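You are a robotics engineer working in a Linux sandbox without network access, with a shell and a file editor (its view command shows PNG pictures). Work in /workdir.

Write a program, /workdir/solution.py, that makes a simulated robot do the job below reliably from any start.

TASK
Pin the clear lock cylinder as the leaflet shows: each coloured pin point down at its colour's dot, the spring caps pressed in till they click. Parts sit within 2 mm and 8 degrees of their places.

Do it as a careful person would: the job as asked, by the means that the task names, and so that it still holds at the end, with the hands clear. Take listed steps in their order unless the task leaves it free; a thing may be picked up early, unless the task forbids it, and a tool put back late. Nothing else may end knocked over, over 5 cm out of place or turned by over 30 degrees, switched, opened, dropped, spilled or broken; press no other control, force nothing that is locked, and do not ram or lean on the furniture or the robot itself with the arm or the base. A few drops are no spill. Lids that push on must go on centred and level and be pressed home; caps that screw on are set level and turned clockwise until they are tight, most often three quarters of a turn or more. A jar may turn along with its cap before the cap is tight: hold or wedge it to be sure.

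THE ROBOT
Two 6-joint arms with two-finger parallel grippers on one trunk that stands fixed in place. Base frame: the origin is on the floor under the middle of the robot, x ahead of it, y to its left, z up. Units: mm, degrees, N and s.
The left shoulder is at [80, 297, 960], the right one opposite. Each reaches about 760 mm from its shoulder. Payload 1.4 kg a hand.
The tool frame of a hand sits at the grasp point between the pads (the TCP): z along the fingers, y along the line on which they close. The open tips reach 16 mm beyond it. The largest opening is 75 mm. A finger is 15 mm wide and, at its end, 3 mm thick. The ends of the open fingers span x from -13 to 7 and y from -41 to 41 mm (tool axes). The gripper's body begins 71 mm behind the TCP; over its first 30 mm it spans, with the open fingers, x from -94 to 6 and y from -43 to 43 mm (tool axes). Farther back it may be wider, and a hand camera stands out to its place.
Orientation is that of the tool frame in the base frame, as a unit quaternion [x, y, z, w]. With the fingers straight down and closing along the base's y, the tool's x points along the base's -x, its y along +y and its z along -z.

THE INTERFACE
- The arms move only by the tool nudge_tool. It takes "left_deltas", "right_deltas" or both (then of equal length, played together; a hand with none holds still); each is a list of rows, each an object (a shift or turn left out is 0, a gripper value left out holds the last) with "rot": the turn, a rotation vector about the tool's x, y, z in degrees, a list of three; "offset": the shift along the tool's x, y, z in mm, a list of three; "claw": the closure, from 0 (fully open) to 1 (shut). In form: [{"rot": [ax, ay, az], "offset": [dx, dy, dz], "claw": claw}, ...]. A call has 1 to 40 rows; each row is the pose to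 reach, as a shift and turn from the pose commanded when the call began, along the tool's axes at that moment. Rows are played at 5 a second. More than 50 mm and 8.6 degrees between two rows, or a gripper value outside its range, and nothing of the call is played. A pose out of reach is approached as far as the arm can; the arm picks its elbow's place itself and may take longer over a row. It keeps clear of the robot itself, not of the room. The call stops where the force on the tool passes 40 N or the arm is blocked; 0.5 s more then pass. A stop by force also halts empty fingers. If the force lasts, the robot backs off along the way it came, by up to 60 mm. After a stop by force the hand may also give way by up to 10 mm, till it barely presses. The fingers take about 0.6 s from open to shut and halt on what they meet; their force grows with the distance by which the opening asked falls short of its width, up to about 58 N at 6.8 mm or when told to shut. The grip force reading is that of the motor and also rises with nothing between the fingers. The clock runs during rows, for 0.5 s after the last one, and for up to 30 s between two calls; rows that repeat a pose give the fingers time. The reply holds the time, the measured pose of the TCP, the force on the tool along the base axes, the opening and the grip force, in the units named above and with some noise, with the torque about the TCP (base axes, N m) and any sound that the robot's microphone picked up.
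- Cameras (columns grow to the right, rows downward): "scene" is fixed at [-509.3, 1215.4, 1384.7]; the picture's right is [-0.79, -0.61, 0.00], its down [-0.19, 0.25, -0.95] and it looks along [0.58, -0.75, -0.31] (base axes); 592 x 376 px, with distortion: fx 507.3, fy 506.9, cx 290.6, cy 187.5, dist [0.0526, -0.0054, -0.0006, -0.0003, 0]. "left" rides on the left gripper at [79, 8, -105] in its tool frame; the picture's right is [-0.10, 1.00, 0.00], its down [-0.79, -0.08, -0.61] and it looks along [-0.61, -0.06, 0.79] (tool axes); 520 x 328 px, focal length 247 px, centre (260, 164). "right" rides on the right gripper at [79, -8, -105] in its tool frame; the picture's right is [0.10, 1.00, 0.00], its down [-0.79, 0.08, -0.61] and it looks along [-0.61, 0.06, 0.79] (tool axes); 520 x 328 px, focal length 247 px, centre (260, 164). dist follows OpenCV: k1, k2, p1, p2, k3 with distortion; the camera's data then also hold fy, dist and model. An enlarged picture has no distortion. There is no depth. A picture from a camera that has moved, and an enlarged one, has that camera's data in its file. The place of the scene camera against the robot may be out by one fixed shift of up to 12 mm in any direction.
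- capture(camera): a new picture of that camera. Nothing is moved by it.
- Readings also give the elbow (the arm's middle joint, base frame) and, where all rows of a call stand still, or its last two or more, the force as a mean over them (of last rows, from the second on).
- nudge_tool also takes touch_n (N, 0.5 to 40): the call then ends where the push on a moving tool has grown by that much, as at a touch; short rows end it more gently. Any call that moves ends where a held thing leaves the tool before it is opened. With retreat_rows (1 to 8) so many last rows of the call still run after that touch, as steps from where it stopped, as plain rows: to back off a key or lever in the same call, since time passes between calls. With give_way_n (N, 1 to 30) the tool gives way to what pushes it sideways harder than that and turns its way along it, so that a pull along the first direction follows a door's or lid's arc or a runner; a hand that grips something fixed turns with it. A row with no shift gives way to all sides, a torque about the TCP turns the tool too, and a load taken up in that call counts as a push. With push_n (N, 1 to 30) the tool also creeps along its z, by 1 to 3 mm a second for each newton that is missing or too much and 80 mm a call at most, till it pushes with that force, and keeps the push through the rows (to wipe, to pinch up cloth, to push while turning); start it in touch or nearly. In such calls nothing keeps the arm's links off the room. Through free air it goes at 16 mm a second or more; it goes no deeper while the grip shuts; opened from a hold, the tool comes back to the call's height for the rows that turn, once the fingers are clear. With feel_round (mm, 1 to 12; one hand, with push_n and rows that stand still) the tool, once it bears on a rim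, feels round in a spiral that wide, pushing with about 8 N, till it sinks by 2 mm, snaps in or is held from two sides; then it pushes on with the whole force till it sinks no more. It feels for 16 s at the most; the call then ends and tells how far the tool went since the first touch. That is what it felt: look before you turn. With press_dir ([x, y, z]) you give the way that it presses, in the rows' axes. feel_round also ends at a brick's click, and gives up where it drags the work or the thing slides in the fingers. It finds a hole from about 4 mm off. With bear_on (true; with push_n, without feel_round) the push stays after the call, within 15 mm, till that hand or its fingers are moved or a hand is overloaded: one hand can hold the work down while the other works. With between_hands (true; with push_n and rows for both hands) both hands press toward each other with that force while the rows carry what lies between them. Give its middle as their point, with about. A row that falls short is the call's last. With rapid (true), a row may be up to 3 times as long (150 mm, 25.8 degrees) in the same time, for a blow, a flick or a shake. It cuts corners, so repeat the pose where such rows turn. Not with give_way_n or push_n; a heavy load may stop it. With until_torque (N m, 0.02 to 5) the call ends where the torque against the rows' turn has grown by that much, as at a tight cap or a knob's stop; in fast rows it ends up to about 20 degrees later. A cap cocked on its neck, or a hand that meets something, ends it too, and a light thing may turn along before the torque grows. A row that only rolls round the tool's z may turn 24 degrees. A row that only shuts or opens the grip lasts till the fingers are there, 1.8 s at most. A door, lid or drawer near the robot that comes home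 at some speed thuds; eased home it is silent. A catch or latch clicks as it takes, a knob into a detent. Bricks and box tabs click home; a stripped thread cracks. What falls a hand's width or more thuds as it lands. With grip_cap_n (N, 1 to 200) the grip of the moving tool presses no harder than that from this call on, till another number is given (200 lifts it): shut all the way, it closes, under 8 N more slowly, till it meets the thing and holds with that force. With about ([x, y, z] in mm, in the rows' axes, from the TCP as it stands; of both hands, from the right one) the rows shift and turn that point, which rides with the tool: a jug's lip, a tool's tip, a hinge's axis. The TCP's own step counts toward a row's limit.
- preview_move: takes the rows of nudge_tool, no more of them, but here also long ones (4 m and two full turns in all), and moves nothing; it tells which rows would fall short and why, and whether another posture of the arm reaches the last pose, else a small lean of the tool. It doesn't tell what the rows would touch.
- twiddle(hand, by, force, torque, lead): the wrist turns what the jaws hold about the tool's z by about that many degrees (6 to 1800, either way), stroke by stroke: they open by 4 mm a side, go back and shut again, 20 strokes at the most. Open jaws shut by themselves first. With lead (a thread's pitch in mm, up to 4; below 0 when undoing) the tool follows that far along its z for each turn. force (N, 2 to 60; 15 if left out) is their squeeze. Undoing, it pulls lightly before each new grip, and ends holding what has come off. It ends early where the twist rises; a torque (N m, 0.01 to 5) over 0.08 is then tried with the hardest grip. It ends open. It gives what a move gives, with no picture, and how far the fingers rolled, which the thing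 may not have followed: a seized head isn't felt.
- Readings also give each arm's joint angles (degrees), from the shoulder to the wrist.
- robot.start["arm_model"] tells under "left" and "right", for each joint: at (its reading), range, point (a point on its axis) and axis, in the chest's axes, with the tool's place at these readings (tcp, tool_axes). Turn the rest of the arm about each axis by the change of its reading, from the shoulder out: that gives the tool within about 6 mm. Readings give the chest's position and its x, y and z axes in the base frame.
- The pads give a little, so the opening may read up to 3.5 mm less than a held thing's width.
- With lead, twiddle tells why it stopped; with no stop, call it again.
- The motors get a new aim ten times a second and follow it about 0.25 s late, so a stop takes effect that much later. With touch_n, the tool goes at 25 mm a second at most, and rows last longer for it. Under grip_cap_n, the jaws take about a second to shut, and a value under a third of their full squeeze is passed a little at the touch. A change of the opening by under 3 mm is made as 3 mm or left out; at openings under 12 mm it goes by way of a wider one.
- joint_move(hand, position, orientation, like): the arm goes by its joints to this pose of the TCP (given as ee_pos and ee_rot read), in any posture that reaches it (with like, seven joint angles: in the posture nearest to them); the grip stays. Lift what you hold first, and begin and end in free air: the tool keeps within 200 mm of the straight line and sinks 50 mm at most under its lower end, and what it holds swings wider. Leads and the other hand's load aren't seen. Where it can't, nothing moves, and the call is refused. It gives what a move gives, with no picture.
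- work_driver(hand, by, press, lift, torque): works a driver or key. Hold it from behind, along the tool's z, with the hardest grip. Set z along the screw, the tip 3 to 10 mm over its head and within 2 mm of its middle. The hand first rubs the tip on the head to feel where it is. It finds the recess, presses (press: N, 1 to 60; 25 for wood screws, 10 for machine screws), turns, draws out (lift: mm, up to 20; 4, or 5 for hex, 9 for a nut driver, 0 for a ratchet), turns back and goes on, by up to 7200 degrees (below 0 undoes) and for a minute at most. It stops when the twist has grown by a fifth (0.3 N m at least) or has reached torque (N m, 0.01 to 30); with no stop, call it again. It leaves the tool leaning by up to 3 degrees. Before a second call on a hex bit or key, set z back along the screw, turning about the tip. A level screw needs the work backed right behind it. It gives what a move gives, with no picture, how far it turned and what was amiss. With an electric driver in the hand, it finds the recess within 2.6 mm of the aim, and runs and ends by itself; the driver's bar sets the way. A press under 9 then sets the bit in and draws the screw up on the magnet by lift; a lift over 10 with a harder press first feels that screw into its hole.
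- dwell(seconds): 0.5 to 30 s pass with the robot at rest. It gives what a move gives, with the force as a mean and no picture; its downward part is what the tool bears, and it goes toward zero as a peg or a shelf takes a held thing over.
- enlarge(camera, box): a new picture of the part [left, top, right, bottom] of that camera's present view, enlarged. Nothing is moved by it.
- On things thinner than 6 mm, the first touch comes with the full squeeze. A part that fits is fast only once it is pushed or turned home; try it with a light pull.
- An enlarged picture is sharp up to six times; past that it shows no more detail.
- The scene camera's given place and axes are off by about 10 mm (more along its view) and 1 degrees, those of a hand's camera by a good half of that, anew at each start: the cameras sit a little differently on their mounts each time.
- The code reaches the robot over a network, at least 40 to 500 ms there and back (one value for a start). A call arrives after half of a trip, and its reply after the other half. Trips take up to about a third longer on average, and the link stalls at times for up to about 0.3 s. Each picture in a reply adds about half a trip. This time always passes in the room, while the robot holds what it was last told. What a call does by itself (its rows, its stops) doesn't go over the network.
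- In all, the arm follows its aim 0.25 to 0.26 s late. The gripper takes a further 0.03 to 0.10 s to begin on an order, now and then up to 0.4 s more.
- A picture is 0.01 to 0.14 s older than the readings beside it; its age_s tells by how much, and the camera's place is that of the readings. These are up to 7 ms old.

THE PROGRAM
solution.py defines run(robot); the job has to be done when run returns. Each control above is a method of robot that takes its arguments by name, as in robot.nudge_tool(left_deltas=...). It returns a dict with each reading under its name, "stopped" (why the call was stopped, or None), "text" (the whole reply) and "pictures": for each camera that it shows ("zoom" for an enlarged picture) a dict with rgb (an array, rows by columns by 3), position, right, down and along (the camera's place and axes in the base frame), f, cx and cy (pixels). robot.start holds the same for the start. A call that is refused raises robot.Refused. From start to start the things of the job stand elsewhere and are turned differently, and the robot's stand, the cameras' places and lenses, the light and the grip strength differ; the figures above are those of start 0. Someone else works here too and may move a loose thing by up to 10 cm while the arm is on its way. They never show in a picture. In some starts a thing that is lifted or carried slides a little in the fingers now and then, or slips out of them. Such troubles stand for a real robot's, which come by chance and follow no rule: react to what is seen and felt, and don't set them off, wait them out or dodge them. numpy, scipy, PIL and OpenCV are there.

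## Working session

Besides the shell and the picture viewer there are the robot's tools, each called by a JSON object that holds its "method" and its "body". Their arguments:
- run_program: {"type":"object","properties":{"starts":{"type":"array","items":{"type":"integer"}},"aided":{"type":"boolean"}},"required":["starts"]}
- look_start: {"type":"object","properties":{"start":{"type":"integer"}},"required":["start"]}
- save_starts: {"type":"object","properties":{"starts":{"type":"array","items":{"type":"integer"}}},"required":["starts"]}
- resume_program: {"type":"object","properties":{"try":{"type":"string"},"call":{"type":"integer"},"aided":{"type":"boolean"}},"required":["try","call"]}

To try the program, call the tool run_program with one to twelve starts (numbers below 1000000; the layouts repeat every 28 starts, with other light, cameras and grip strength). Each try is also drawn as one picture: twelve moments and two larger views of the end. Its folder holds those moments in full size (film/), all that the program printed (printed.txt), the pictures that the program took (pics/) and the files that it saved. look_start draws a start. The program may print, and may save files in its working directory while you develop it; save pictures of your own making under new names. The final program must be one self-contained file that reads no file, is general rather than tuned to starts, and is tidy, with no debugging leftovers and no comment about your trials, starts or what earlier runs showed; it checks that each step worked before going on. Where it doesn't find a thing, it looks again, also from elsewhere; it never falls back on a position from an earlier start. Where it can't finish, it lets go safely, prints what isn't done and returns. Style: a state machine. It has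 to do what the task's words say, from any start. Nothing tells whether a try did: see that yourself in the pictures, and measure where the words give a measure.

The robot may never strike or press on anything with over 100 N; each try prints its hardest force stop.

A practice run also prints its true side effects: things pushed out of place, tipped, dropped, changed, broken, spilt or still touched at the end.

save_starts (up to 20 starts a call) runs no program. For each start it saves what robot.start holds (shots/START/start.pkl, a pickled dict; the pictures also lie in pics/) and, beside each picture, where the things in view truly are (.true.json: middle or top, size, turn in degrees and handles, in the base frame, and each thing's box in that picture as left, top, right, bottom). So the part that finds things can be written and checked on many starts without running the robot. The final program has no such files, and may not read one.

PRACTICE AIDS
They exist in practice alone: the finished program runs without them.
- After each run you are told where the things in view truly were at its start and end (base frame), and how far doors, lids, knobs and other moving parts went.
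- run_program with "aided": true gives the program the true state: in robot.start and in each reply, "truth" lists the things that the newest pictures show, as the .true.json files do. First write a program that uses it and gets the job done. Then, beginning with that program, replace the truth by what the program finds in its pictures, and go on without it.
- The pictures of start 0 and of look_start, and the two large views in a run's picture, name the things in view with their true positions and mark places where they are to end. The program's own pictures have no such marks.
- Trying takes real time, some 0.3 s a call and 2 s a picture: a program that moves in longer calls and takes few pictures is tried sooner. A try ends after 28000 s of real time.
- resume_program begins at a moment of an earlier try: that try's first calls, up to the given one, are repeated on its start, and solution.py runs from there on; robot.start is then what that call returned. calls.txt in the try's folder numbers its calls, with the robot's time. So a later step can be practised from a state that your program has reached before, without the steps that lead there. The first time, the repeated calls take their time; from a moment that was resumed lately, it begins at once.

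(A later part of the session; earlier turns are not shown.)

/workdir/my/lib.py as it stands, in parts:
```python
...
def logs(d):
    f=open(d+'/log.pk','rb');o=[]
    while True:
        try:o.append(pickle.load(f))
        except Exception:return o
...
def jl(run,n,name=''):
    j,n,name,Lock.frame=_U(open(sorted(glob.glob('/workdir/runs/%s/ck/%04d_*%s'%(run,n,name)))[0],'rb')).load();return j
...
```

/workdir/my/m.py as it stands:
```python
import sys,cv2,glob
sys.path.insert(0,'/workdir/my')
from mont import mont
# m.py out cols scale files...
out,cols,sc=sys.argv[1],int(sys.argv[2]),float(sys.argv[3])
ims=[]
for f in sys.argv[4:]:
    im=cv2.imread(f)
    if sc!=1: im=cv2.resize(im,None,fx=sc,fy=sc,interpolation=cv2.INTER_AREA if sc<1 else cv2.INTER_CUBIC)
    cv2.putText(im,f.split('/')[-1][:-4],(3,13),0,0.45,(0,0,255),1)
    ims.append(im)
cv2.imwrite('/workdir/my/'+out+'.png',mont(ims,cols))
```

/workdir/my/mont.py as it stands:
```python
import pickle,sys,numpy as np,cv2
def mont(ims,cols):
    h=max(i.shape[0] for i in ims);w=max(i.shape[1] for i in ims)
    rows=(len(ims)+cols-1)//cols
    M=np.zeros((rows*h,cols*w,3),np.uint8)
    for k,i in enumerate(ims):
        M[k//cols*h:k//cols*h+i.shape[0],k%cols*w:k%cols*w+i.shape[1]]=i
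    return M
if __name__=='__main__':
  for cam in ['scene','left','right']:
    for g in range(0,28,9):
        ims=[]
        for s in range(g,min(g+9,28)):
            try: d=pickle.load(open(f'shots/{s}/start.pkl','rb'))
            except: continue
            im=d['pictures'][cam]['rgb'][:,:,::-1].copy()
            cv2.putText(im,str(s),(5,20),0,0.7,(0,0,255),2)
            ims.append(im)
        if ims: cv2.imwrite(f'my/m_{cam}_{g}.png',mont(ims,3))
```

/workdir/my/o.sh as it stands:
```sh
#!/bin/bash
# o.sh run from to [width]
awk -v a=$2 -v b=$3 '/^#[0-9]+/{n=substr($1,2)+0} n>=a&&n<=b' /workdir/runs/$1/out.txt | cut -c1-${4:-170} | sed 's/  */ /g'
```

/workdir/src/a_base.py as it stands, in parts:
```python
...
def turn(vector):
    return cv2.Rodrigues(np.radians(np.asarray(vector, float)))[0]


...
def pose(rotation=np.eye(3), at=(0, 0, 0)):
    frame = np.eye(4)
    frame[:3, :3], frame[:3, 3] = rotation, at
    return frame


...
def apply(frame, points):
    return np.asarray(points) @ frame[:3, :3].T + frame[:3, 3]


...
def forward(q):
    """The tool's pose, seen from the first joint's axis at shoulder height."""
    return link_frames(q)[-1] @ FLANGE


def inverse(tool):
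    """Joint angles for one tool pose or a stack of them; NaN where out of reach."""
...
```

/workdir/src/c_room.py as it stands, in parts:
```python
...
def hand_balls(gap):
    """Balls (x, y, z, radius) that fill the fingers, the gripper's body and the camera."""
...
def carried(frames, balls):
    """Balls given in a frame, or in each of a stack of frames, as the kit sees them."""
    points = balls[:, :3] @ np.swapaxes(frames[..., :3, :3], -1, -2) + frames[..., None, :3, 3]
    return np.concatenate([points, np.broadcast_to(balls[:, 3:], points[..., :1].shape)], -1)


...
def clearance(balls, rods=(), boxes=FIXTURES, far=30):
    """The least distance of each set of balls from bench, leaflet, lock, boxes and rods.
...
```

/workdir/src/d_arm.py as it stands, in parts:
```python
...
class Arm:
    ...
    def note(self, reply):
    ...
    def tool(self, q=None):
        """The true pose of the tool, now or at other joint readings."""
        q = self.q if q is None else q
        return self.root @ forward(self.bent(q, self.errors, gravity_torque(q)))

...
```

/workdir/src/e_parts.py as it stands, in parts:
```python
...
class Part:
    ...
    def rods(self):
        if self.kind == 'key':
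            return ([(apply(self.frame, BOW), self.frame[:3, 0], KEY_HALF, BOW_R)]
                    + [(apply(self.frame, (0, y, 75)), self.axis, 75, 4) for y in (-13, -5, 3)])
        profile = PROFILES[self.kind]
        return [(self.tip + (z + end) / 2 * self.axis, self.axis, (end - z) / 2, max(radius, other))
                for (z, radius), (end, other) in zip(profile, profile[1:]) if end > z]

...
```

View /workdir/my/a.png

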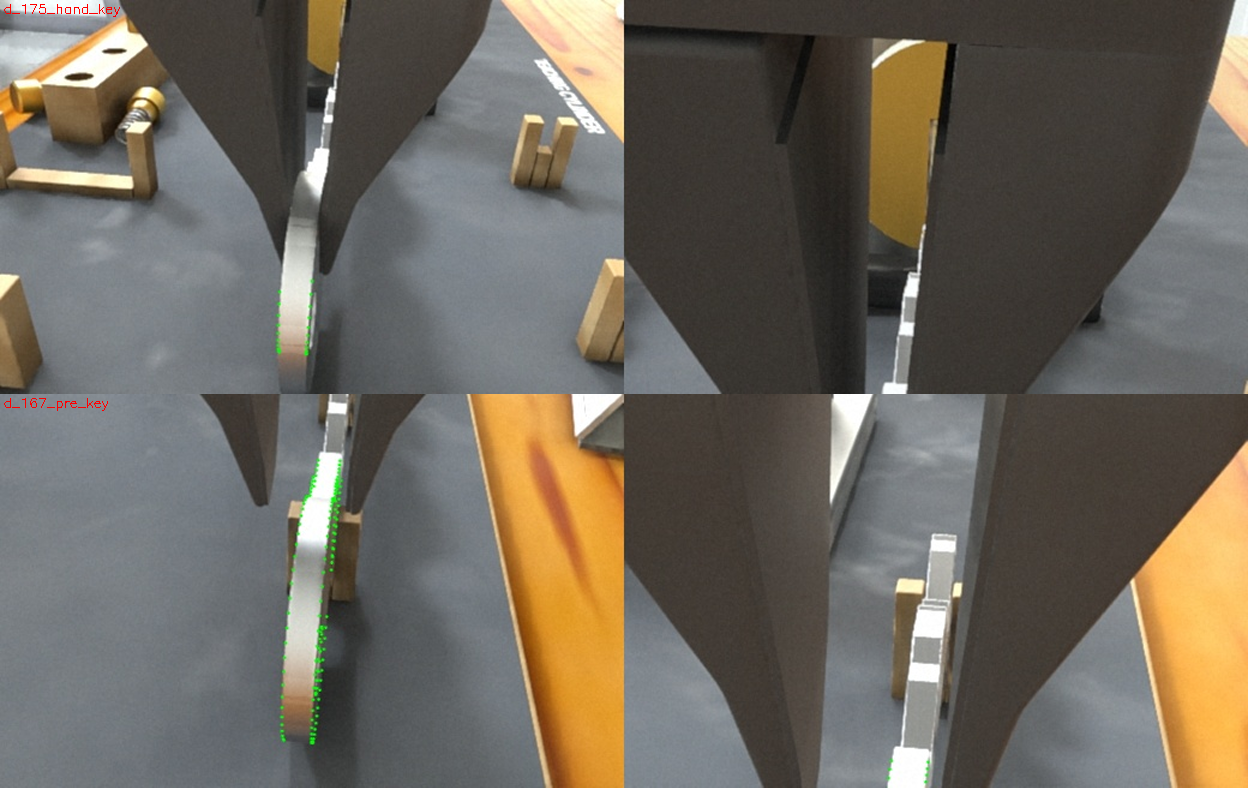

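```bash
cd /workdir && for s in 4 6 10 12 13; do echo == $s; grep -A6 "== push_home" runs/032_start$s/out.txt | cut -c1-150 | sed 's/  */ /g' | grep -v loc; done; my/o.sh 032_start6 107 240 150
```

```text
== 4
#135 == push_home t=262
#137 glide pad [-33.8 -48.8 76.8] miss [28. 1.1 -4.7 0. -6.7 0.3] F [-7.7, -1.9, 3.7] gap 0.0
#138 lean pad [-33.7 -44.6 76.8] F [1.5, 1.7, 5.2] gap 0.0
#139 glide pad [-35.4 -52.3 76.3] miss [ 1.7 -7.3 0.5 -0. -0.2 -0.2] F [2.3, 1.9, 0.2] gap 0.0
#139 == check_seat t=274
#142 fit 0.84 (0.31 19) core(-4.4,11.6,58.1 [0. 0.3 0.2]) d [ 0.4 -19.5 -0.7] [ 0. 0.1 -0.3]
#142 == push_home t=278
#144 glide pad [ -7.3 -49.5 69.7] miss [ 2.3 1.7 1.4 0.1 -0.3 0. ] F [-4.0, -2.4, 0.0] gap 0.0
#145 lean pad [ -7.1 -47. 70. ] F [-1.9, -1.4, 0.0] gap 0.0
#146 glide pad [ -7.6 -60.3 68.7] miss [ 0.5 -1.7 1.2 0.1 -0.1 -0.4] F [4.5, 1.7, -0.2] gap 0.0
#146 == check_seat t=292
#149 fit 0.81 (0.81 1) core(-4.8,31.2,58.5 [0. 0.4 0.2]) d [-0.1 0.1 -0.3] [ 0. 0. -0.4]
--
#178 == push_home t=343
#180 glide pad [ -4.2 -105.5 48.9] miss [-1.8 -1.6 -0. -0.1 0.2 -0.2] F [-2.8, -3.1, -1.4] gap 0.0
#181 lean pad [ -3.8 -103.9 49.1] F [2.1, 0.4, -0.5] gap 0.0
#182 glide pad [ -4.6 -117.1 49. ] miss [ 0.8 -1.8 0.1 -0. 0.2 -0.4] F [1.8, 0.1, -1.3] gap 0.0
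#182 == check_seat t=354
#185 fit 0.57 (0.57 19) core(-4.9,31.4,58.5 [0. 0.1 0.2]) d [ 0.1 0.2 -0.3] [ 0. 0.1 -0.1]
== 6
#222 == push_home t=438
#224 glide pad [-25.2 -54.1 85.2] miss [ 20.6 7.1 -13.1 1. -4.3 -0.1] F [-7.3, -4.1, 6.0] gap 0.0
#225 lean pad [-24.6 -43.6 85.1] F [-2.6, 0.7, 5.6] gap 0.0
#226 glide pad [-24.9 -55.3 84.7] miss [ 0.4 -3.4 0.4 -0.3 0. -0.2] F [3.4, 2.1, -1.0] gap 0.0
#226 == check_seat t=451
#229 fit 0.8 (0.80 1) core(-4.7,31.8,58.5 [0. 0.2 0.1]) d [ 0. -0. -0.3] [ 0. 0. -0.2]
--
#261 == push_home t=516
#263 glide pad [ -8.3 -104.6 49.1] miss [ 1.9 -1.9 1.4 -0.4 -0.3 -0.3] F [-0.8, -1.1, 0.5] gap 0.0
#264 lean pad [ -9. -103. 48.8] F [-2.3, -1.6, -0.4] gap 0.0
#265 glide pad [ -10.2 -117.2 47.7] miss [ 1.2 -0.8 1.1 0.2 -0.2 -0. ] F [4.2, 1.2, -1.1] gap 0.0
#265 == check_seat t=527
#268 fit 0.5 (0.50 19) core(-4.8,31.8,58.5 [ 0. -0.3 0.1]) d [ 0. 0. -0.3] [0. 0. 0.3]
== 10
#154 == push_home t=292
#156 glide pad [ -3.6 -49.5 72.1] miss [-0. 2.4 -0.1 0. -0.2 0.3] F [-3.3, -3.4, -0.1] gap 0.0
#157 lean pad [ -6.3 -45.6 68. ] F [3.6, 1.2, 0.9] gap 0.0
#158 glide pad [ -8.4 -59.5 66.4] miss [ 2.1 -1.2 1.7 0.1 -0.2 -0.1] F [3.0, 1.4, -0.2] gap 0.0
#158 == check_seat t=304
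#161 fit 0.8 (0.80 1) core(-4.9,31.2,58.4 [0. 0.2 0. ]) d [-0.1 0. -0.4] [ 0. 0. -0.2]
--
#189 == push_home t=355
#191 glide pad [ -1.7 -104.8 81.7] miss [ -4.1 -2.3 -31.7 -1.4 2. -0.4] F [-2.6, -2.9, 10.1] gap 0.0
#192 lean pad [ -1.8 -104.6 81.8] F [2.1, 0.9, 12.2] gap 0.0
#193 glide pad [ -4. -116.8 80.3] miss [ 2.2 -2.8 1.4 0. -0.4 0. ] F [4.3, 1.7, 0.1] gap 0.0
#193 == check_seat t=366
#196 fit 0.64 (0.64 1) core(-4.7,24.0,58.4 [ 0.1 -0. 0.1]) d [ 0.2 -7.2 -0.4] [0.1 0.1 0. ]
--
#196 == push_home t=370
#198 glide pad [ -5.8 -111.1 46.4] miss [ 0.8 4.1 3.7 0.2 -0.8 0.2] F [-3.5, -3.7, -1.5] gap 0.0
#199 lean pad [ -6.7 -104.9 46.4] F [3.7, 1.7, 0.0] gap 0.0
#200 glide pad [ -8.3 -116.4 45.2] miss [ 1.6 -3.5 1.2 0. 0. -0.2] F [3.9, 1.5, -0.1] gap 0.0
#200 == check_seat t=383
#203 fit 0.54 (0.54 19) core(-4.7,31.4,58.3 [0. 0.1 0.1]) d [ 0.1 0.1 -0.5] [ 0. 0. -0.1]
== 12
#134 == push_home t=238
#136 glide pad [-26.8 -61.8 85.8] miss [ 20.8 13.8 -13.7 2.5 -4.7 -0.3] F [-1.2, -2.7, 4.8] gap 0.0
#137 lean pad [-25.6 -44.2 85.1] F [-0.3, 2.0, 6.3] gap 0.0
#138 glide pad [-27.2 -57.1 83.3] miss [ 1.6 -2.1 1.8 0.1 -0.2 -0.2] F [0.5, 0.7, -0.2] gap 0.0
#138 == check_seat t=251
#141 fit 0.82 (0.82 1) core(-4.7,31.2,58.4 [ 0.1 -0.5 0.1]) d [ 0.2 -0. -0.4] [0.1 0.1 0.5]
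--
#165 == push_home t=295
#167 glide pad [ -6.1 -107. 48.3] miss [ 0.1 -0. 1.4 -0.3 -0.1 0.4] F [-3.2, -1.7, -0.8] gap 0.0
#168 lean pad [ -4.4 -105.3 48.3] F [2.0, 1.1, 0.3] gap 0.0
#169 glide pad [ -7.7 -118.8 46.9] miss [ 3.3 -1.5 1.4 0.1 -0.4 -0.1] F [2.3, 1.4, -0.4] gap 0.0
#169 == check_seat t=307
#172 fit 0.58 (0.58 19) core(-4.8,31.5,58.3 [ 0. -0.1 0. ]) d [ 0.1 0.2 -0.5] [0. 0. 0.1]
== 13
#132 == push_home t=240
#134 glide pad [-26. -51.8 85.1] miss [ 21.4 4.2 -13.6 0.6 -4.6 0.1] F [-6.6, -3.5, 7.8] gap 0.0
#135 lean pad [-25.5 -45.3 85.3] F [0.1, 1.2, 6.6] gap 0.0
#136 glide pad [-24.8 -57.5 83.5] miss [-0.7 -2.8 1.9 -0.3 0.3 -0.1] F [2.8, 0.2, 0.1] gap 0.0
#136 == check_seat t=252
#139 fit 0.81 (0.81 1) core(-4.7,31.3,58.5 [ 0.1 -0.2 0.1]) d [ 0.2 0.2 -0.3] [0.1 0.1 0.2]
--
#165 == push_home t=301
#167 glide pad [ -3.6 -99.6 80.1] miss [ -3.2 -7.5 -30.3 -1.7 1.7 -0.1] F [-0.9, -0.5, 15.3] gap 0.0
#168 lean pad [ -3.5 -99.6 80.4] F [1.7, 1.9, 11.2] gap 0.0
#169 glide pad [ -4.7 -112.1 77.7] miss [ 1.2 -2.5 2.7 0. -0.3 -0.2] F [3.5, 0.4, 0.4] gap 0.0
#169 == check_seat t=312
#172 fit 0.65 (0.65 1) core(-4.6,26.9,58.4 [0.1 0.1 0.1]) d [ 0.2 -4.3 -0.4] [ 0.1 0.1 -0.1]
--
#172 == push_home t=315
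#174 glide pad [ -7.9 -107.6 48. ] miss [ 2.3 0.5 2. -0.5 -0.4 0.2] F [-2.2, -2.0, 0.4] gap 0.0
#175 lean pad [ -8.3 -104.4 48.1] F [-4.9, -1.0, 0.4] gap 0.0
#176 glide pad [ -9.8 -117.3 45.4] miss [ 1.5 -2. 2.7 0.3 -0.3 -0.3] F [4.4, 1.3, -0.7] gap 0.0
#176 == check_seat t=328
#179 fit 0.56 (0.56 19) core(-4.8,31.1,58.5 [ 0. -0.1 0.1]) d [-0. -0.1 -0.3] [0. 0. 0.1]
#110 loc right OK 0.68 [-0.4 0.9 0.5] lock [-0.1 0.2 -0.1]
#110 fit 0.92 (0.92 1) core(-4.3,-238.5,37.3 [ -1.7 0.4 -19. ]) d [ 0.2 1.4 -0.5] [-0.1 0.1 -0.1]
#110 == grasp t=215
#111 glide pad [ -27.2 -300.3 27.2] miss [ 1.8 0.5 1.9 -0.1 -0.2 0.1] F [-0.3, 0.7, 1.3] gap 66.0
#112 trim pad [ -25.2 -300.4 29.4] miss [-0.2 0.5 -0.3 -0.2 0.1 -0.3] F [-1.8, 0.3, 0.2] gap 66.0
#113 grip pad [ -24.3 -301.1 30.2] F [0.3, 0.8, 0.3] gap 55.7
#114 glide tip [ 18.9 -170.4 76.7] [ -1.8 0.4 -19.3] F [0.1, 0.0, -4.6] gap 55.4
#114 == carry t=226
#116 loc right OK 0.76 [-0.6 -1. -0.7] lock [0.1 0.2 0.1]
#118 fit 0.82 (0.77 37) core(-57.6,0.0,40.0 [ 107.6 -107.7 -33.9]) d [3.6 0. 3.9] [-4.4 0.3 0.5]
#120 loc right OK 0.78 [ 0.5 -0. -0.4] lock [0.1 0.2 0.1]
#122 fit 0.82 (0.82 1) core(-56.9,-0.2,40.4 [ 107.3 -106.9 -34.4]) d [ 0.7 -0.2 0.4] [-0.8 -0.2 -0.3]
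#122 == slide_in t=234
#126 trim tip [ -5. -27.7 58.6] [0.3 0.1 0.5] F [-2.8, 0.9, -3.1] gap 55.4
#127 glide tip [ -2.7 -25.8 56.5] [-0.3 0.2 -0.3] F [2.7, -1.1, -3.1] gap 55.4
#128 lean tip [ -4.5 -22.9 57.2] [-0.4 -0.2 -0.1] F [0.9, -3.1, -3.3] gap 55.4
#129 lean tip [ -4.3 -22.9 58.6] [-0.3 -0.3 0. ] F [0.5, -1.7, -3.0] gap 55.4
#130 lean tip [ -3. -22.8 59.6] [-0.2 -0.5 -0.1] F [4.2, -2.9, -3.0] gap 55.4
#131 lean tip [ -6.5 -23. 56.8] [-0.7 -0. 0.2] F [-0.3, -2.6, -4.0] gap 55.4
#132 glide tip [ -5.7 -34.2 56.5] [-0.3 -0. 0.5] F [-2.8, 0.2, -3.4] gap 55.4
#133 loc right OK 0.77 [ 0. -0.4 -0.3] lock [0.1 0.2 0.1]
#135 fit 0.85 (0.85 1) core(-55.6,-0.3,43.1 [ 105.8 -105.8 -37.1]) d [ 1.3 -0.1 2.6] [-2.4 0. 0.8]
#139 trim tip [ -5.2 -28.5 58. ] [-0.6 -0.4 -0.1] F [-2.7, -0.5, -2.3] gap 55.4
#140 glide tip [ -6.9 -23.4 56.4] [-0.4 0.2 0.2] F [-1.7, -0.6, -1.8] gap 55.4
#141 lean tip [ -3.5 -22.4 58.8] [-0. 0.3 -0.1] F [-2.8, -1.8, -1.4] gap 55.4
#142 lean tip [ -3.9 -22.4 58.5] [ 0. 0.5 -0.2] F [-1.5, -0.9, -2.4] gap 55.4
#143 lean tip [ -3.8 -22.2 58.9] [ 0.2 0.5 -0.2] F [-1.7, -1.8, -2.5] gap 55.4
#144 lean tip [ -4. -22.2 58.8] [ 0.2 0.5 -0.2] F [-2.4, -2.2, -1.8] gap 55.4
#145 glide tip [ -4.9 -33.7 56.7] [-0.1 -0.1 0.2] F [-2.9, 0.6, -2.8] gap 55.4
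#146 loc right OK 0.9 [ 0.1 -0.3 -0.2] lock [0.1 0.2 0.1]
#148 fit 0.87 (0.87 1) core(-53.9,-0.7,45.6 [ 104.6 -103. -38.1]) d [ 1.6 -0.4 2.5] [-2.6 -0.4 -1.2]
#152 trim tip [ -2.8 -28.5 57.8] [-0.4 -0.1 0.3] F [0.6, -0.7, -2.1] gap 55.4
#153 glide tip [ -4.2 -23.1 56.2] [-0.2 -0.1 0.1] F [2.3, -1.0, -4.2] gap 55.4
#154 lean tip [ -4.2 -21.7 59.5] [-0.2 -0.1 0. ] F [-1.0, -1.9, -3.7] gap 55.4
#155 lean tip [ -5.5 -21.7 57.8] [-0.3 -0.1 0.2] F [0.3, -3.9, -3.6] gap 55.4
#156 lean tip [ 1.5 -21.9 59.5] [-0.4 -1.4 -0.2] F [1.0, -1.9, -3.7] gap 55.4
#157 lean tip [ -7.7 -21.9 57.3] [-0.5 0.2 0.3] F [-1.5, -2.1, -3.2] gap 55.4
#158 glide tip [ -5.6 -33.8 56.7] [-0.2 -0.2 0.5] F [-1.4, 1.6, -2.8] gap 55.4
#159 loc right OK 0.9 [ 0.2 -0.5 -0.4] lock [0.2 0.2 0.1]
#161 fit 0.95 (0.95 1) core(-53.3,-0.1,45.0 [ 103.8 -103.9 -39.5]) d [ 0.6 0.6 -0.7] [-0.5 0.5 1.2]
#165 trim tip [ -3.3 -29.7 57.1] [-0.3 -0.4 -0.2] F [-0.8, 0.0, -2.6] gap 55.4
#166 glide tip [ -3.5 -23.7 57.5] [-0.4 -0.2 -0. ] F [-0.8, -0.6, -3.4] gap 55.4
#167 lean tip [ -3.1 -22.9 58.8] [-0.2 -0. -0.2] F [-0.1, -1.1, -3.7] gap 55.4
#168 lean tip [ -2.9 -22.7 59.2] [-0.2 -0.1 -0.2] F [-0.7, -2.4, -3.4] gap 55.4
#169 lean tip [ -3.3 -22.5 58.9] [-0.4 -0. -0.2] F [1.2, -3.0, -4.4] gap 55.4
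#170 lean tip [ -3.6 -22.4 59.5] [-0.3 -0.2 -0. ] F [-0.6, -3.4, -3.2] gap 55.4
#171 glide tip [ -4.9 -32.9 59.1] [ 0.1 -0.3 0.4] F [-2.2, 1.2, -2.3] gap 55.4
#172 loc right OK 0.87 [ 0.2 0.1 -0. ] lock [0.2 0.3 0.1]
#174 fit 0.91 (0.91 1) core(-52.8,0.6,44.9 [ 102.8 -104.2 -39.8]) d [ 0.5 0.7 -0. ] [-0.5 0.6 0.2]
#176 trim tip [ -4.2 -28.4 58.5] [-0.4 0.3 0.4] F [-0.4, -0.7, -1.6] gap 55.4
#177 glide tip [ -4.2 -23. 58.8] [-0. -0.2 0.2] F [3.0, -0.9, -3.4] gap 55.4
#178 lean tip [ -5.1 -22.8 58.4] [-0.1 -0.1 0.1] F [-0.4, -2.7, -2.7] gap 55.4
#179 lean tip [ 0.6 -23.1 59.3] [-0.2 -0.7 -0.6] F [0.8, -3.0, -4.1] gap 55.4
#180 lean tip [ -3.6 -22.7 58.7] [-0.1 -0.1 -0.3] F [-0.8, -2.3, -2.9] gap 55.4
#181 lean tip [ -4.5 -22.6 59.2] [-0.1 -0.1 -0.2] F [0.0, -3.0, -3.0] gap 55.4
#182 glide tip [ -4.7 -32.9 59. ] [ 0.1 -0.2 0.3] F [-3.6, 0.9, -2.6] gap 55.4
#183 loc right OK 0.91 [ 0.1 0.1 -0. ] lock [0.1 0.3 0.1]
#185 fit 0.94 (0.94 1) core(-49.9,-0.2,49.8 [ 100.5 -100.9 -44. ]) d [ 2.9 -0.8 4.9] [-4.5 -0.6 0.4]
Setback: the core does not go in
#185 == recover t=362
#185 == carry t=362
#187 loc right OK 0.83 [-0.5 1.4 -0.7] lock [0. 0.5 0.1]
#189 fit 0.93 (0.93 1) core(-50.8,0.7,47.3 [ 101. -103.1 -42.1]) d [-1. 0.9 -2.5] [2.1 0.9 0.1]
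#189 == lay_down t=371
#190 glide tip [ 33.8 -212.8 42.1] [ 0.5 -0.4 -99.6] F [-1.5, -0.1, -1.2] gap 55.4
#193 trim tip [ 34. -213.6 41.7] [ 0.5 -0.3 -99.8] F [-0.2, 0.1, -1.9] gap 55.4
#194 glide tip [ 35.4 -214.6 42. ] [ 0.9 -0.7 -100. ] F [-2.7, 0.8, 3.2] gap 55.4
#195 grip pad [ -87.6 -191.5 35.7] F [-0.8, 0.9, 1.5] gap 65.6
#196 glide pad [ -97.3 -193.9 69. ] miss [ 0.6 1.5 0.9 -0. 0.2 -0.1] F [0.2, 0.3, -1.7] gap 65.6
#196 == choose t=386
#196 PLAN core(-39.4,-201.6,35.7 [ -0. 0. -99.9]) right bore None cost 4.3 1.25 0.09 w 56 66 z [ 0. -0.87 -0.5 ] [ 5. 14. 144. -13. -8. 9.]
#196 == approach t=386
#200 loc right OK 0.83 [-0.2 -0.3 0. ] lock [-0. 0.6 0.1]
#200 fit 0.78 (0.78 1) core(-36.0,-202.6,36.6 [ -1.5 1.1 -100.7]) d [ 3.4 -1. 0.9] [-1.5 -0.8 0.4]
#200 == grasp t=388
#201 glide pad [-101.7 -192.3 28.2] miss [ 1.9 1.7 -0. 0.2 -0.3 -0.2] F [-1.0, 0.4, 1.1] gap 65.6
#203 trim pad [ -99.3 -190.6 28.6] miss [-0.5 0. -0.4 -0.2 0.4 0.2] F [-1.0, -0.9, 1.3] gap 65.6
#204 grip pad [ -99.2 -190.4 28.6] F [-0.6, 0.1, 1.8] gap 55.7
#205 glide tip [ 34.4 -215.8 77.1] [ -1.8 1.3 -100.7] F [0.5, -0.5, -3.9] gap 55.7
#205 == carry t=400
#207 loc right OK 0.71 [-0.2 -0.6 -0.2] lock [0.1 0.6 0.2]
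#209 fit 0.85 (0.77 37) core(-58.9,0.4,36.7 [ 108.7 -109.3 -31.2]) d [1.4 0.3 0.7] [-1.8 0.1 -0.3]
#209 == slide_in t=406
#212 trim tip [ -4.3 -28.2 58.5] [ 0.2 -0.1 -0.2] F [-1.0, -0.1, -2.4] gap 55.4
#213 glide tip [ -2.1 -23.9 58.5] [-0.1 -0.3 -0.3] F [1.9, -0.6, -3.4] gap 55.4
#214 lean tip [ -4. -16.9 60.7] [ 0.3 -0.3 0.4] F [-0.7, 0.0, -4.1] gap 55.4
#215 glide tip [-4.6 6.3 60.5] [ 0.4 -0.6 0.6] F [1.6, -1.0, -3.8] gap 55.4
#216 glide tip [-4.6 29.5 61.1] [ 0.6 -0.5 0.4] F [2.1, -1.0, -4.0] gap 55.4
#217 glide tip [-4.8 54.2 61. ] [ 0.7 -0.5 0.5] F [-1.9, -0.1, -3.1] gap 55.4
#218 glide tip [-4.9 78.8 61.8] [ 1. -0.5 0.5] F [-2.8, -0.4, -2.5] gap 55.4
#219 glide tip [ -4.5 102.5 61.5] [ 0.9 -0.4 0.4] F [-1.6, -1.8, -1.0] gap 55.7
#220 glide tip [ -4.7 102.7 61.8] [ 0.9 -0.4 0.4] F [-0.1, -1.0, -1.8] gap 55.7
#221 grip pad [ -3.7 -31.9 49.7] F [-0.3, -0.2, -0.6] gap 65.6
#222 glide pad [ -5.7 -61.5 93.1] miss [ 1.9 -1.7 2.2 -0.3 -0. -0.2] F [0.0, 0.2, -1.5] gap 65.6
#222 == push_home t=438
#224 glide pad [-25.2 -54.1 85.2] miss [ 20.6 7.1 -13.1 1. -4.3 -0.1] F [-7.3, -4.1, 6.0] gap 0.0
#225 lean pad [-24.6 -43.6 85.1] F [-2.6, 0.7, 5.6] gap 0.0
#226 glide pad [-24.9 -55.3 84.7] miss [ 0.4 -3.4 0.4 -0.3 0. -0.2] F [3.4, 2.1, -1.0] gap 0.0
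#226 == check_seat t=451
#229 loc right OK 0.85 [ 0.3 -0.2 0.2] lock [0.2 0.7 0.1]
#229 fit 0.8 (0.80 1) core(-4.7,31.8,58.5 [0. 0.2 0.1]) d [ 0. -0. -0.3] [ 0. 0. -0.2]
#229 == choose t=455
#229 PLAN key(82.0,-181.4,45.3 [-0.1 -0.1 0. ]) right bore None cost 6.94 0.75 3.74 w 6 16 z [ 0. -0.94 -0.34] [ -7. 65. 49. 64. 19. -102.
#229 == approach t=455
#233 loc right OK 0.76 [-1.4 -1.5 -0.6] lock [-0.1 0.7 0. ]
#233 fit 0.95 (0.95 1) key(83.0,-180.6,45.3 [-0.1 0.9 0.1]) d [1. 0.8 0. ] [-0.1 0.1 -1. ]
#233 == grasp t=460
#234 glide pad [ 83.7 -247.1 68.3] miss [ -0.8 -1.7 -37.9 -0.6 1.2 0.6] F [-6.2, 0.7, 11.4] gap 15.6
Setback: the fingers cannot get down to the key
#234 == recover t=464
#235 == survey t=466
#235 LOOSE {} cap(-121.9,76.0,30.7 h179 t0) cap(-122.0,-50.0,30.5 h-131 t0) key(83.0,-180.6,45.3 [-0.1 0.9 0.1]) blue(-26.1,233.1,26.6 h-2 t0) green
#235 == choose t=466
#235 PLAN key(83.0,-180.6,45.3 [-0.1 0.9 0.1]) right bore None cost 9.13 5.0 1.36 w 63.65 73.65 z [ 0.42 -0.78 -0.45] [-16. 54. 73. 29. 33. -7.
#235 == approach t=466
#239 loc right OK 0.84 [ 0.1 0.6 -0.6] lock [-0.1 0.7 0. ]
#239 fit 0.8 (0.80 1) key(83.1,-181.1,44.3 [-0. -0.1 -0.4]) d [ 0.1 -0.5 -1. ] [ 0.1 -0.5 1.1]
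#239 == grasp t=472
#240 glide pad [ 81.8 -252. 37.3] miss [ 1.6 3.2 3.2 -0.3 -0.6 0.4] F [1.5, -1.0, 0.2] gap 73.7
```

```bash
cd /workdir && grep -B3 -A4 "== push_home" runs/030_start12/out.txt | cut -c1-150 | sed 's/  */ /g'; my/o.sh 032_start12 131 136; my/o.sh 032_start13 161 167; cat > /tmp/t.py <<'E'
exec(open('/workdir/my/lib.py').read())
for run,n in(('032_start12',134),('032_start13',165)):
    j=jl(run,n);a=j.arm;L=logs('/workdir/runs/'+run);print([ (k,p.tip) for k,p in j.seated.items()])
    for i in(n+1,n+2):
        name,k,r=L[i];q0=a.aim
        for w in k['right_deltas']:
            q=inverse(forward(q0)@pose(turn(w['rot']),w['offset']));print('  ',apply(a.tool(q),(0,0,12)).round(),w.get('claw'),clearance(carried(a.tool(q),hand_balls(a.gap)),j.rods()))
        a.aim=q;a.note(r);print(i,apply(a.tool(),(0,0,12)),r['right_ft_force'],a.tool()[:3,2])
E
python3 /tmp/t.py
```

```text
#131 glide tip [-4.9 96. 60.6] [ 0.4 -0.4 0.2] F [-0.9, 0.5, -3.3] gap 55.1
#132 grip pad [ -3.8 -39.8 49.5] F [-1.7, -0.3, -0.8] gap 66.0
#133 glide pad [-11.5 -66. 94.7] miss [ 0.5 -1.7 1.6 -0.1 -0.2 -0.2] F [2.3, 1.2, -0.7] gap 66.0
#133 == push_home t=232
#135 glide pad [-25.1 -60.8 86.2] miss [ 19.5 13. -13.7 2.4 -4.3 -0.5] F [-5.7, -4.6, 5.4] gap 0.0
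#136 lean pad [-24.1 -44. 85.5] F [-2.1, 0.6, 7.5] gap 0.0
#137 glide pad [-25. -56.7 84.1] miss [ 0.9 -2.3 1.5 -0.2 -0.1 0. ] F [2.2, 2.3, -0.7] gap 0.0
#140 loc right OK 0.88 [0.2 0.4 0.4] lock [ 0.1 -0. -0. ]
--
#180 glide tip [-7.1 93.2 59.4] [0.2 0. 0.5] F [-1.0, -0.8, -0.2] gap 5.5
#181 grip pad [ -4.3 -74.4 45.5] F [-2.9, -1.1, -0.4] gap 16.4
#182 glide pad [ -5.9 -93. 93.2] miss [ 1.8 -1.5 3.5 0.4 -0.3 -0.2] F [0.5, 0.4, -1.7] gap 16.4
#182 == push_home t=321
#184 glide pad [ -5.5 -108.2 48.4] miss [-0.9 1.1 1.6 -0.2 -0. 0.2] F [-2.4, -2.6, 0.4] gap 0.0
#185 lean pad [ -5.1 -104.4 47.9] F [0.5, 0.6, 0.4] gap 0.0
#186 glide pad [ -7.4 -117. 46.8] miss [ 2.3 -2.4 1.1 0.2 -0.4 0. ] F [2.6, 1.1, 0.2] gap 0.0
#189 loc right OK 0.88 [0.1 0.6 0.9] lock [ 0.2 0.2 -0. ]
#131 glide tip [-5.5 95.5 60.3] [ 0.6 -0.2 0.2] F [-2.5, -2.2, -3.0] gap 55.1
#132 glide tip [-5.6 95.6 60.5] [ 0.5 -0.3 0.3] F [-0.7, -0.7, -2.9] gap 55.1
#133 grip pad [ -3. -39.6 49.6] F [-0.2, -1.3, -0.4] gap 66.0
#134 glide pad [-10.2 -68.4 94.9] miss [-0.3 -1.8 0.6 -0.3 0.1 -0.2] F [1.9, 1.4, -1.4] gap 66.0
#134 == push_home t=238
#136 glide pad [-26.8 -61.8 85.8] miss [ 20.8 13.8 -13.7 2.5 -4.7 -0.3] F [-1.2, -2.7, 4.8] gap 0.0
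#161 glide tip [-6.7 65.9 60.6] [0.5 0.3 0.5] F [1.6, 0.1, -2.1] gap 61.6
#162 glide tip [-7. 87.4 60.5] [0.4 0.3 0.4] F [1.1, 0.0, -2.8] gap 61.6
#163 glide tip [-7. 87.5 60.2] [0.5 0.3 0.4] F [0.6, -0.6, -2.0] gap 61.6
#164 grip pad [ -5.2 -80.3 55.1] F [-0.6, 0.2, -1.2] gap 73.6
#165 glide pad [ -26.7 -103.6 97.7] miss [-1. -2.2 0.5 -0.1 0.3 -0. ] F [1.0, 0.5, -1.0] gap 73.6
#165 == push_home t=301
#167 glide pad [ -3.6 -99.6 80.1] miss [ -3.2 -7.5 -30.3 -1.7 1.7 -0.1] F [-0.9, -0.5, 15.3] gap 0.0
[('core', array([-5.65, 95.56, 60.52]))]
   [-12. -69.  88.] None 20.007402980021705
   [-12. -70.  86.] None 21.453683027763432
   [-11. -72.  85.] None 20.857479341120158
   [-11. -73.  83.] None 19.451462001948187
   [-11. -74.  82.] None 17.901337062605926
   [-11. -75.  80.] None 16.21148447051748
   [-11. -75.  79.] None 14.392809628078798
   [-11. -76.  78.] None 12.450720622943816
   [-12. -76.  77.] None 9.81277130174459
   [-12. -76.  76.] None 5.702410446234543
   [-12. -76.  76.] None 2.715517951360656
   [-12. -76.  75.] None 0.4340199152543338
   [-12. -76.  74.] None -1.657317695899069
   [-12. -76.  73.] None -3.332458971568756
   [-12. -76.  73.] None -4.253945516289871
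   [-11. -75.  72.] None -4.782219255296177
   [-11. -75.  71.] None -3.411473843000798
   [-11. -74.  70.] None -5.245078197599373
   [-10. -74.  69.] None -5.585596531073874
   [-10. -74.  68.] None -5.999495864865844
   [ -9. -73.  67.] 1.0 -6.611069641295822
   [ -9. -73.  67.] 1.0 -6.895829308779232
   [ -9. -73.  67.] 1.0 -7.088347166604281
135 [-24.46 -65.34  84.78] [-4.8, -0.4, 3.6] [-0.06  0.02 -1.  ]
   [-23. -58.  77.] None 2.8599649552756725
   [-21. -57.  76.] None 1.1871513457988216
   [-22. -56.  75.] None 0.6333788445271393
   [-20. -54.  74.] None -1.4172051137187607
   [-18. -52.  72.] None -2.638648522165643
   [-16. -50.  70.] None -3.094777397260274
   [-14. -48.  69.] None -3.094777397260274
   [-12. -46.  68.] None -3.094777397260274
   [-10. -45.  67.] None -3.094777397260274
   [ -9. -44.  66.] None -3.094777397260274
   [ -9. -43.  65.] None -3.094777397260274
136 [-26.77 -61.76  85.78] [-1.2, -2.7, 4.8] [-0.08 -0.04 -1.  ]
[('core', array([ -4.92, 104.35,  58.56])), ('key', array([-7.12, 87.57, 60.23]))]
   [ -25. -105.   89.] None 27.93880999520027
   [ -20. -107.   82.] None 17.680236029565098
   [ -14. -111.   74.] None 6.264840245790047
   [ -11. -114.   68.] None -1.5
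   [  -8. -117.   61.] None -2.4315437817700234
   [  -7. -121.   56.] None -3.094777397260274
   [  -7. -125.   52.] None -3.7480308219178085
   [  -7. -129.   48.] None -4.151853034751709
   [  -8. -131.   47.] 1.0 -4.895152091254753
   [  -9. -133.   46.] 1.0 -4.895152091254753
   [  -9. -134.   45.] 1.0 -4.895152091254753
166 [  -3.57 -103.05   79.56] [-5.5, 3.8, 9.7] [ 0.03  0.12 -0.99]
   [ -2. -97.  71.] None -2.068236301369863
   [ -3. -97.  69.] None -2.4371383285882713
   [ -3. -98.  65.] None -2.534845890410959
   [ -3. -98.  61.] None -3.094777397260274
   [ -4. -99.  58.] None -3.094777397260274
   [ -4. -99.  54.] None -3.7480308219178085
   [  -5. -100.   51.] None -3.7480308219178085
   [  -5. -100.   48.] None -4.895152091254753
   [  -5. -101.   45.] None -4.895152091254753
   [  -6. -101.   44.] None -4.895152091254753
   [  -6. -101.   43.] None -5.027698101762972
167 [ -3.55 -99.57  80.08] [-0.9, -0.5, 15.3] [ 0.03  0.03 -1.  ]
```

```bash
cd /workdir/runs/032_start6 && python3 /workdir/my/m.py a 1 1.0 d_118_hand_core.jpg d_135_hand_core.jpg d_185_hand_core.jpg; cd ..; for d in 030_start* 032_start*; do grep -A3 "== carry" $d/out.txt | grep -E "fit.*(core|key)" | head -2 | sed "s/  */ /g;s/^/$d/"; grep -E "PLAN key" $d/out.txt | sed 's/  */ /g' | cut -c 60-; done
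```

```text
030_start12#119 fit 0.88 core(-6.4,-111.7,58.7 [-0.2 0.6 -0.2]) d [ 0.9 -0. 0.4] [0.2 0.3 0. ]
030_start12#157 fit 0.43 key(-6.4,-154.7,59.7 [-1.7 -1. 2.2]) d [-3.4 0.7 -1.7] [-1.7 2.5 1.1]
cost 4.9 0.75 2.39 w 6 16 z [ 0. -0.94 -0.34] [ 4. 56. 66. 58. 20. -88.]
030_start13#117 fit 0.87 core(-6.5,-111.5,58.4 [-0.7 0.1 -0.3]) d [-0.7 0.2 0.3] [-0.1 -0.4 0. ]
030_start13#151 fit 0.81 key(-4.6,-160.2,60.8 [ 1. -0.2 0.3]) d [0.3 0.5 0.3] [0.9 0.1 0.1]
one cost 8.62 5.0 1.12 w 63.65 73.65 z [ 0.42 -0.78 -0.45] [-15. 56. 70. 31. 30. -0.]
030_start2#120 fit 0.88 core(-6.0,-109.0,59.9 [-0.3 0.1 0.4]) d [-0. 0.4 -1. ] [-0. 0.4 -0.3]
030_start2#164 fit 0.69 key(-4.1,-161.7,60.8 [ 0.8 -0.5 0.1]) d [ 0.2 0.3 -0.8] [0.4 0.3 0.1]
 None cost 8.32 5.0 1.03 w 63.65 73.65 z [ 0.42 -0.78 -0.45] [ 1. 60. 64. 23. 28. 18.]
030_start8#120 fit 0.84 core(1.0,-197.7,80.5 [ 0.6 -0.1 -21.4]) d [ 0.2 -0.5 0.6] [ 0.1 0. -0.1]
030_start8#138 fit 0.61 core(-4.3,-110.5,60.6 [-0.9 -1.7 -0.7]) d [2. 1.2 4.1] [-0.5 -0.6 2. ]
None cost 9.3 5.0 1.58 w 63.65 73.65 z [ 0.42 -0.78 -0.45] [-17. 59. 65. 37. 35. -3.]
032_start10#122 fit 0.85 (0.85 1) core(-2.7,0.0,2.5 [127.2 126.4 0.4]) d [-1. -0.4 0.3] [-0.1 0.1 0.1]
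032_start10#140 fit 0.83 (0.83 1) core(-60.2,-1.1,35.4 [ 111.3 -110.2 -32.2]) d [ 0.5 -0.6 -0.5] [-0. -0.8 1.2]
one cost 8.37 5.0 0.99 w 63.65 73.65 z [ 0.42 -0.78 -0.45] [ 1. 55. 74. 24. 27. 16.]
032_start12#119 fit 0.91 (0.91 1) core(-61.4,-0.3,35.3 [ 109.3 -105.4 -21.3]) d [-0.6 -0.9 -0.3] [0.1 0.1 0.2]
032_start12#153 fit 0.99 (0.99 1) key(-69.1,-0.1,20.9 [ 116.2 -116.6 -20.6]) d [-0.2 0.1 0.3] [-0.2 0.2 -0.2]
one cost 4.89 0.75 2.38 w 6 16 z [ 0. -0.94 -0.34] [ 4. 56. 66. 58. 20. -88.]
032_start13#119 fit 0.9 (0.90 1) core(-60.8,0.3,33.7 [ 111.2 -115.3 -38.5]) d [ 0. 1. -0.7] [ 0. -0.3 -0. ]
032_start13#153 fit 0.83 (0.83 1) key(14.0,61.2,39.4 [ -9.5 -150.8 -40.1]) d [ 0.2 0.6 -0.1] [0. 0.2 0.1]
None cost 8.51 5.0 1.11 w 63.65 73.65 z [ 0.42 -0.78 -0.45] [-15. 56. 70. 31. 30. -0.]
032_start18#145 fit 0.85 (0.85 1) core(-60.7,-0.1,35.0 [ 111.1 -114.8 -38.4]) d [ 0.6 0.8 -0.6] [-0.2 -0.3 -0.2]
032_start18#175 fit 1.0 (0.67 37) key(-68.9,4.5,15.4 [ 116.5 -121.8 -11.5]) d [ 0.6 4.7 -5.4] [ 6.7 2.8 -1.9]
 None cost 6.43 0.75 3.3 w 6 16 z [ 0. -0.94 -0.34] [ -9. 60. 59. 67. 21. -98.]
032_start4#121 fit 0.87 (0.87 1) core(-65.3,-0.2,25.3 [ 114.4 -111. -11.6]) d [ 0.2 0. -0.3] [-0.1 -0.2 -0. ]
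032_start4#166 fit 0.78 (0.78 1) key(15.3,60.7,39.3 [ -8.9 -150.8 -40.4]) d [2.1 1.2 0.5] [0.2 0.2 0.1]
 None cost 9.27 5.0 1.49 w 63.65 73.65 z [ 0.42 -0.78 -0.45] [-21. 62. 59. 41. 34. -13.]
032_start6#118 fit 0.82 (0.77 37) core(-57.6,0.0,40.0 [ 107.6 -107.7 -33.9]) d [3.6 0. 3.9] [-4.4 0.3 0.5]
032_start6#189 fit 0.93 (0.93 1) core(-50.8,0.7,47.3 [ 101. -103.1 -42.1]) d [-1. 0.9 -2.5] [2.1 0.9 0.1]
None cost 6.94 0.75 3.74 w 6 16 z [ 0. -0.94 -0.34] [ -7. 65. 49. 64. 19. -102.]
one cost 9.13 5.0 1.36 w 63.65 73.65 z [ 0.42 -0.78 -0.45] [-16. 54. 73. 29. 33. -7.]
```

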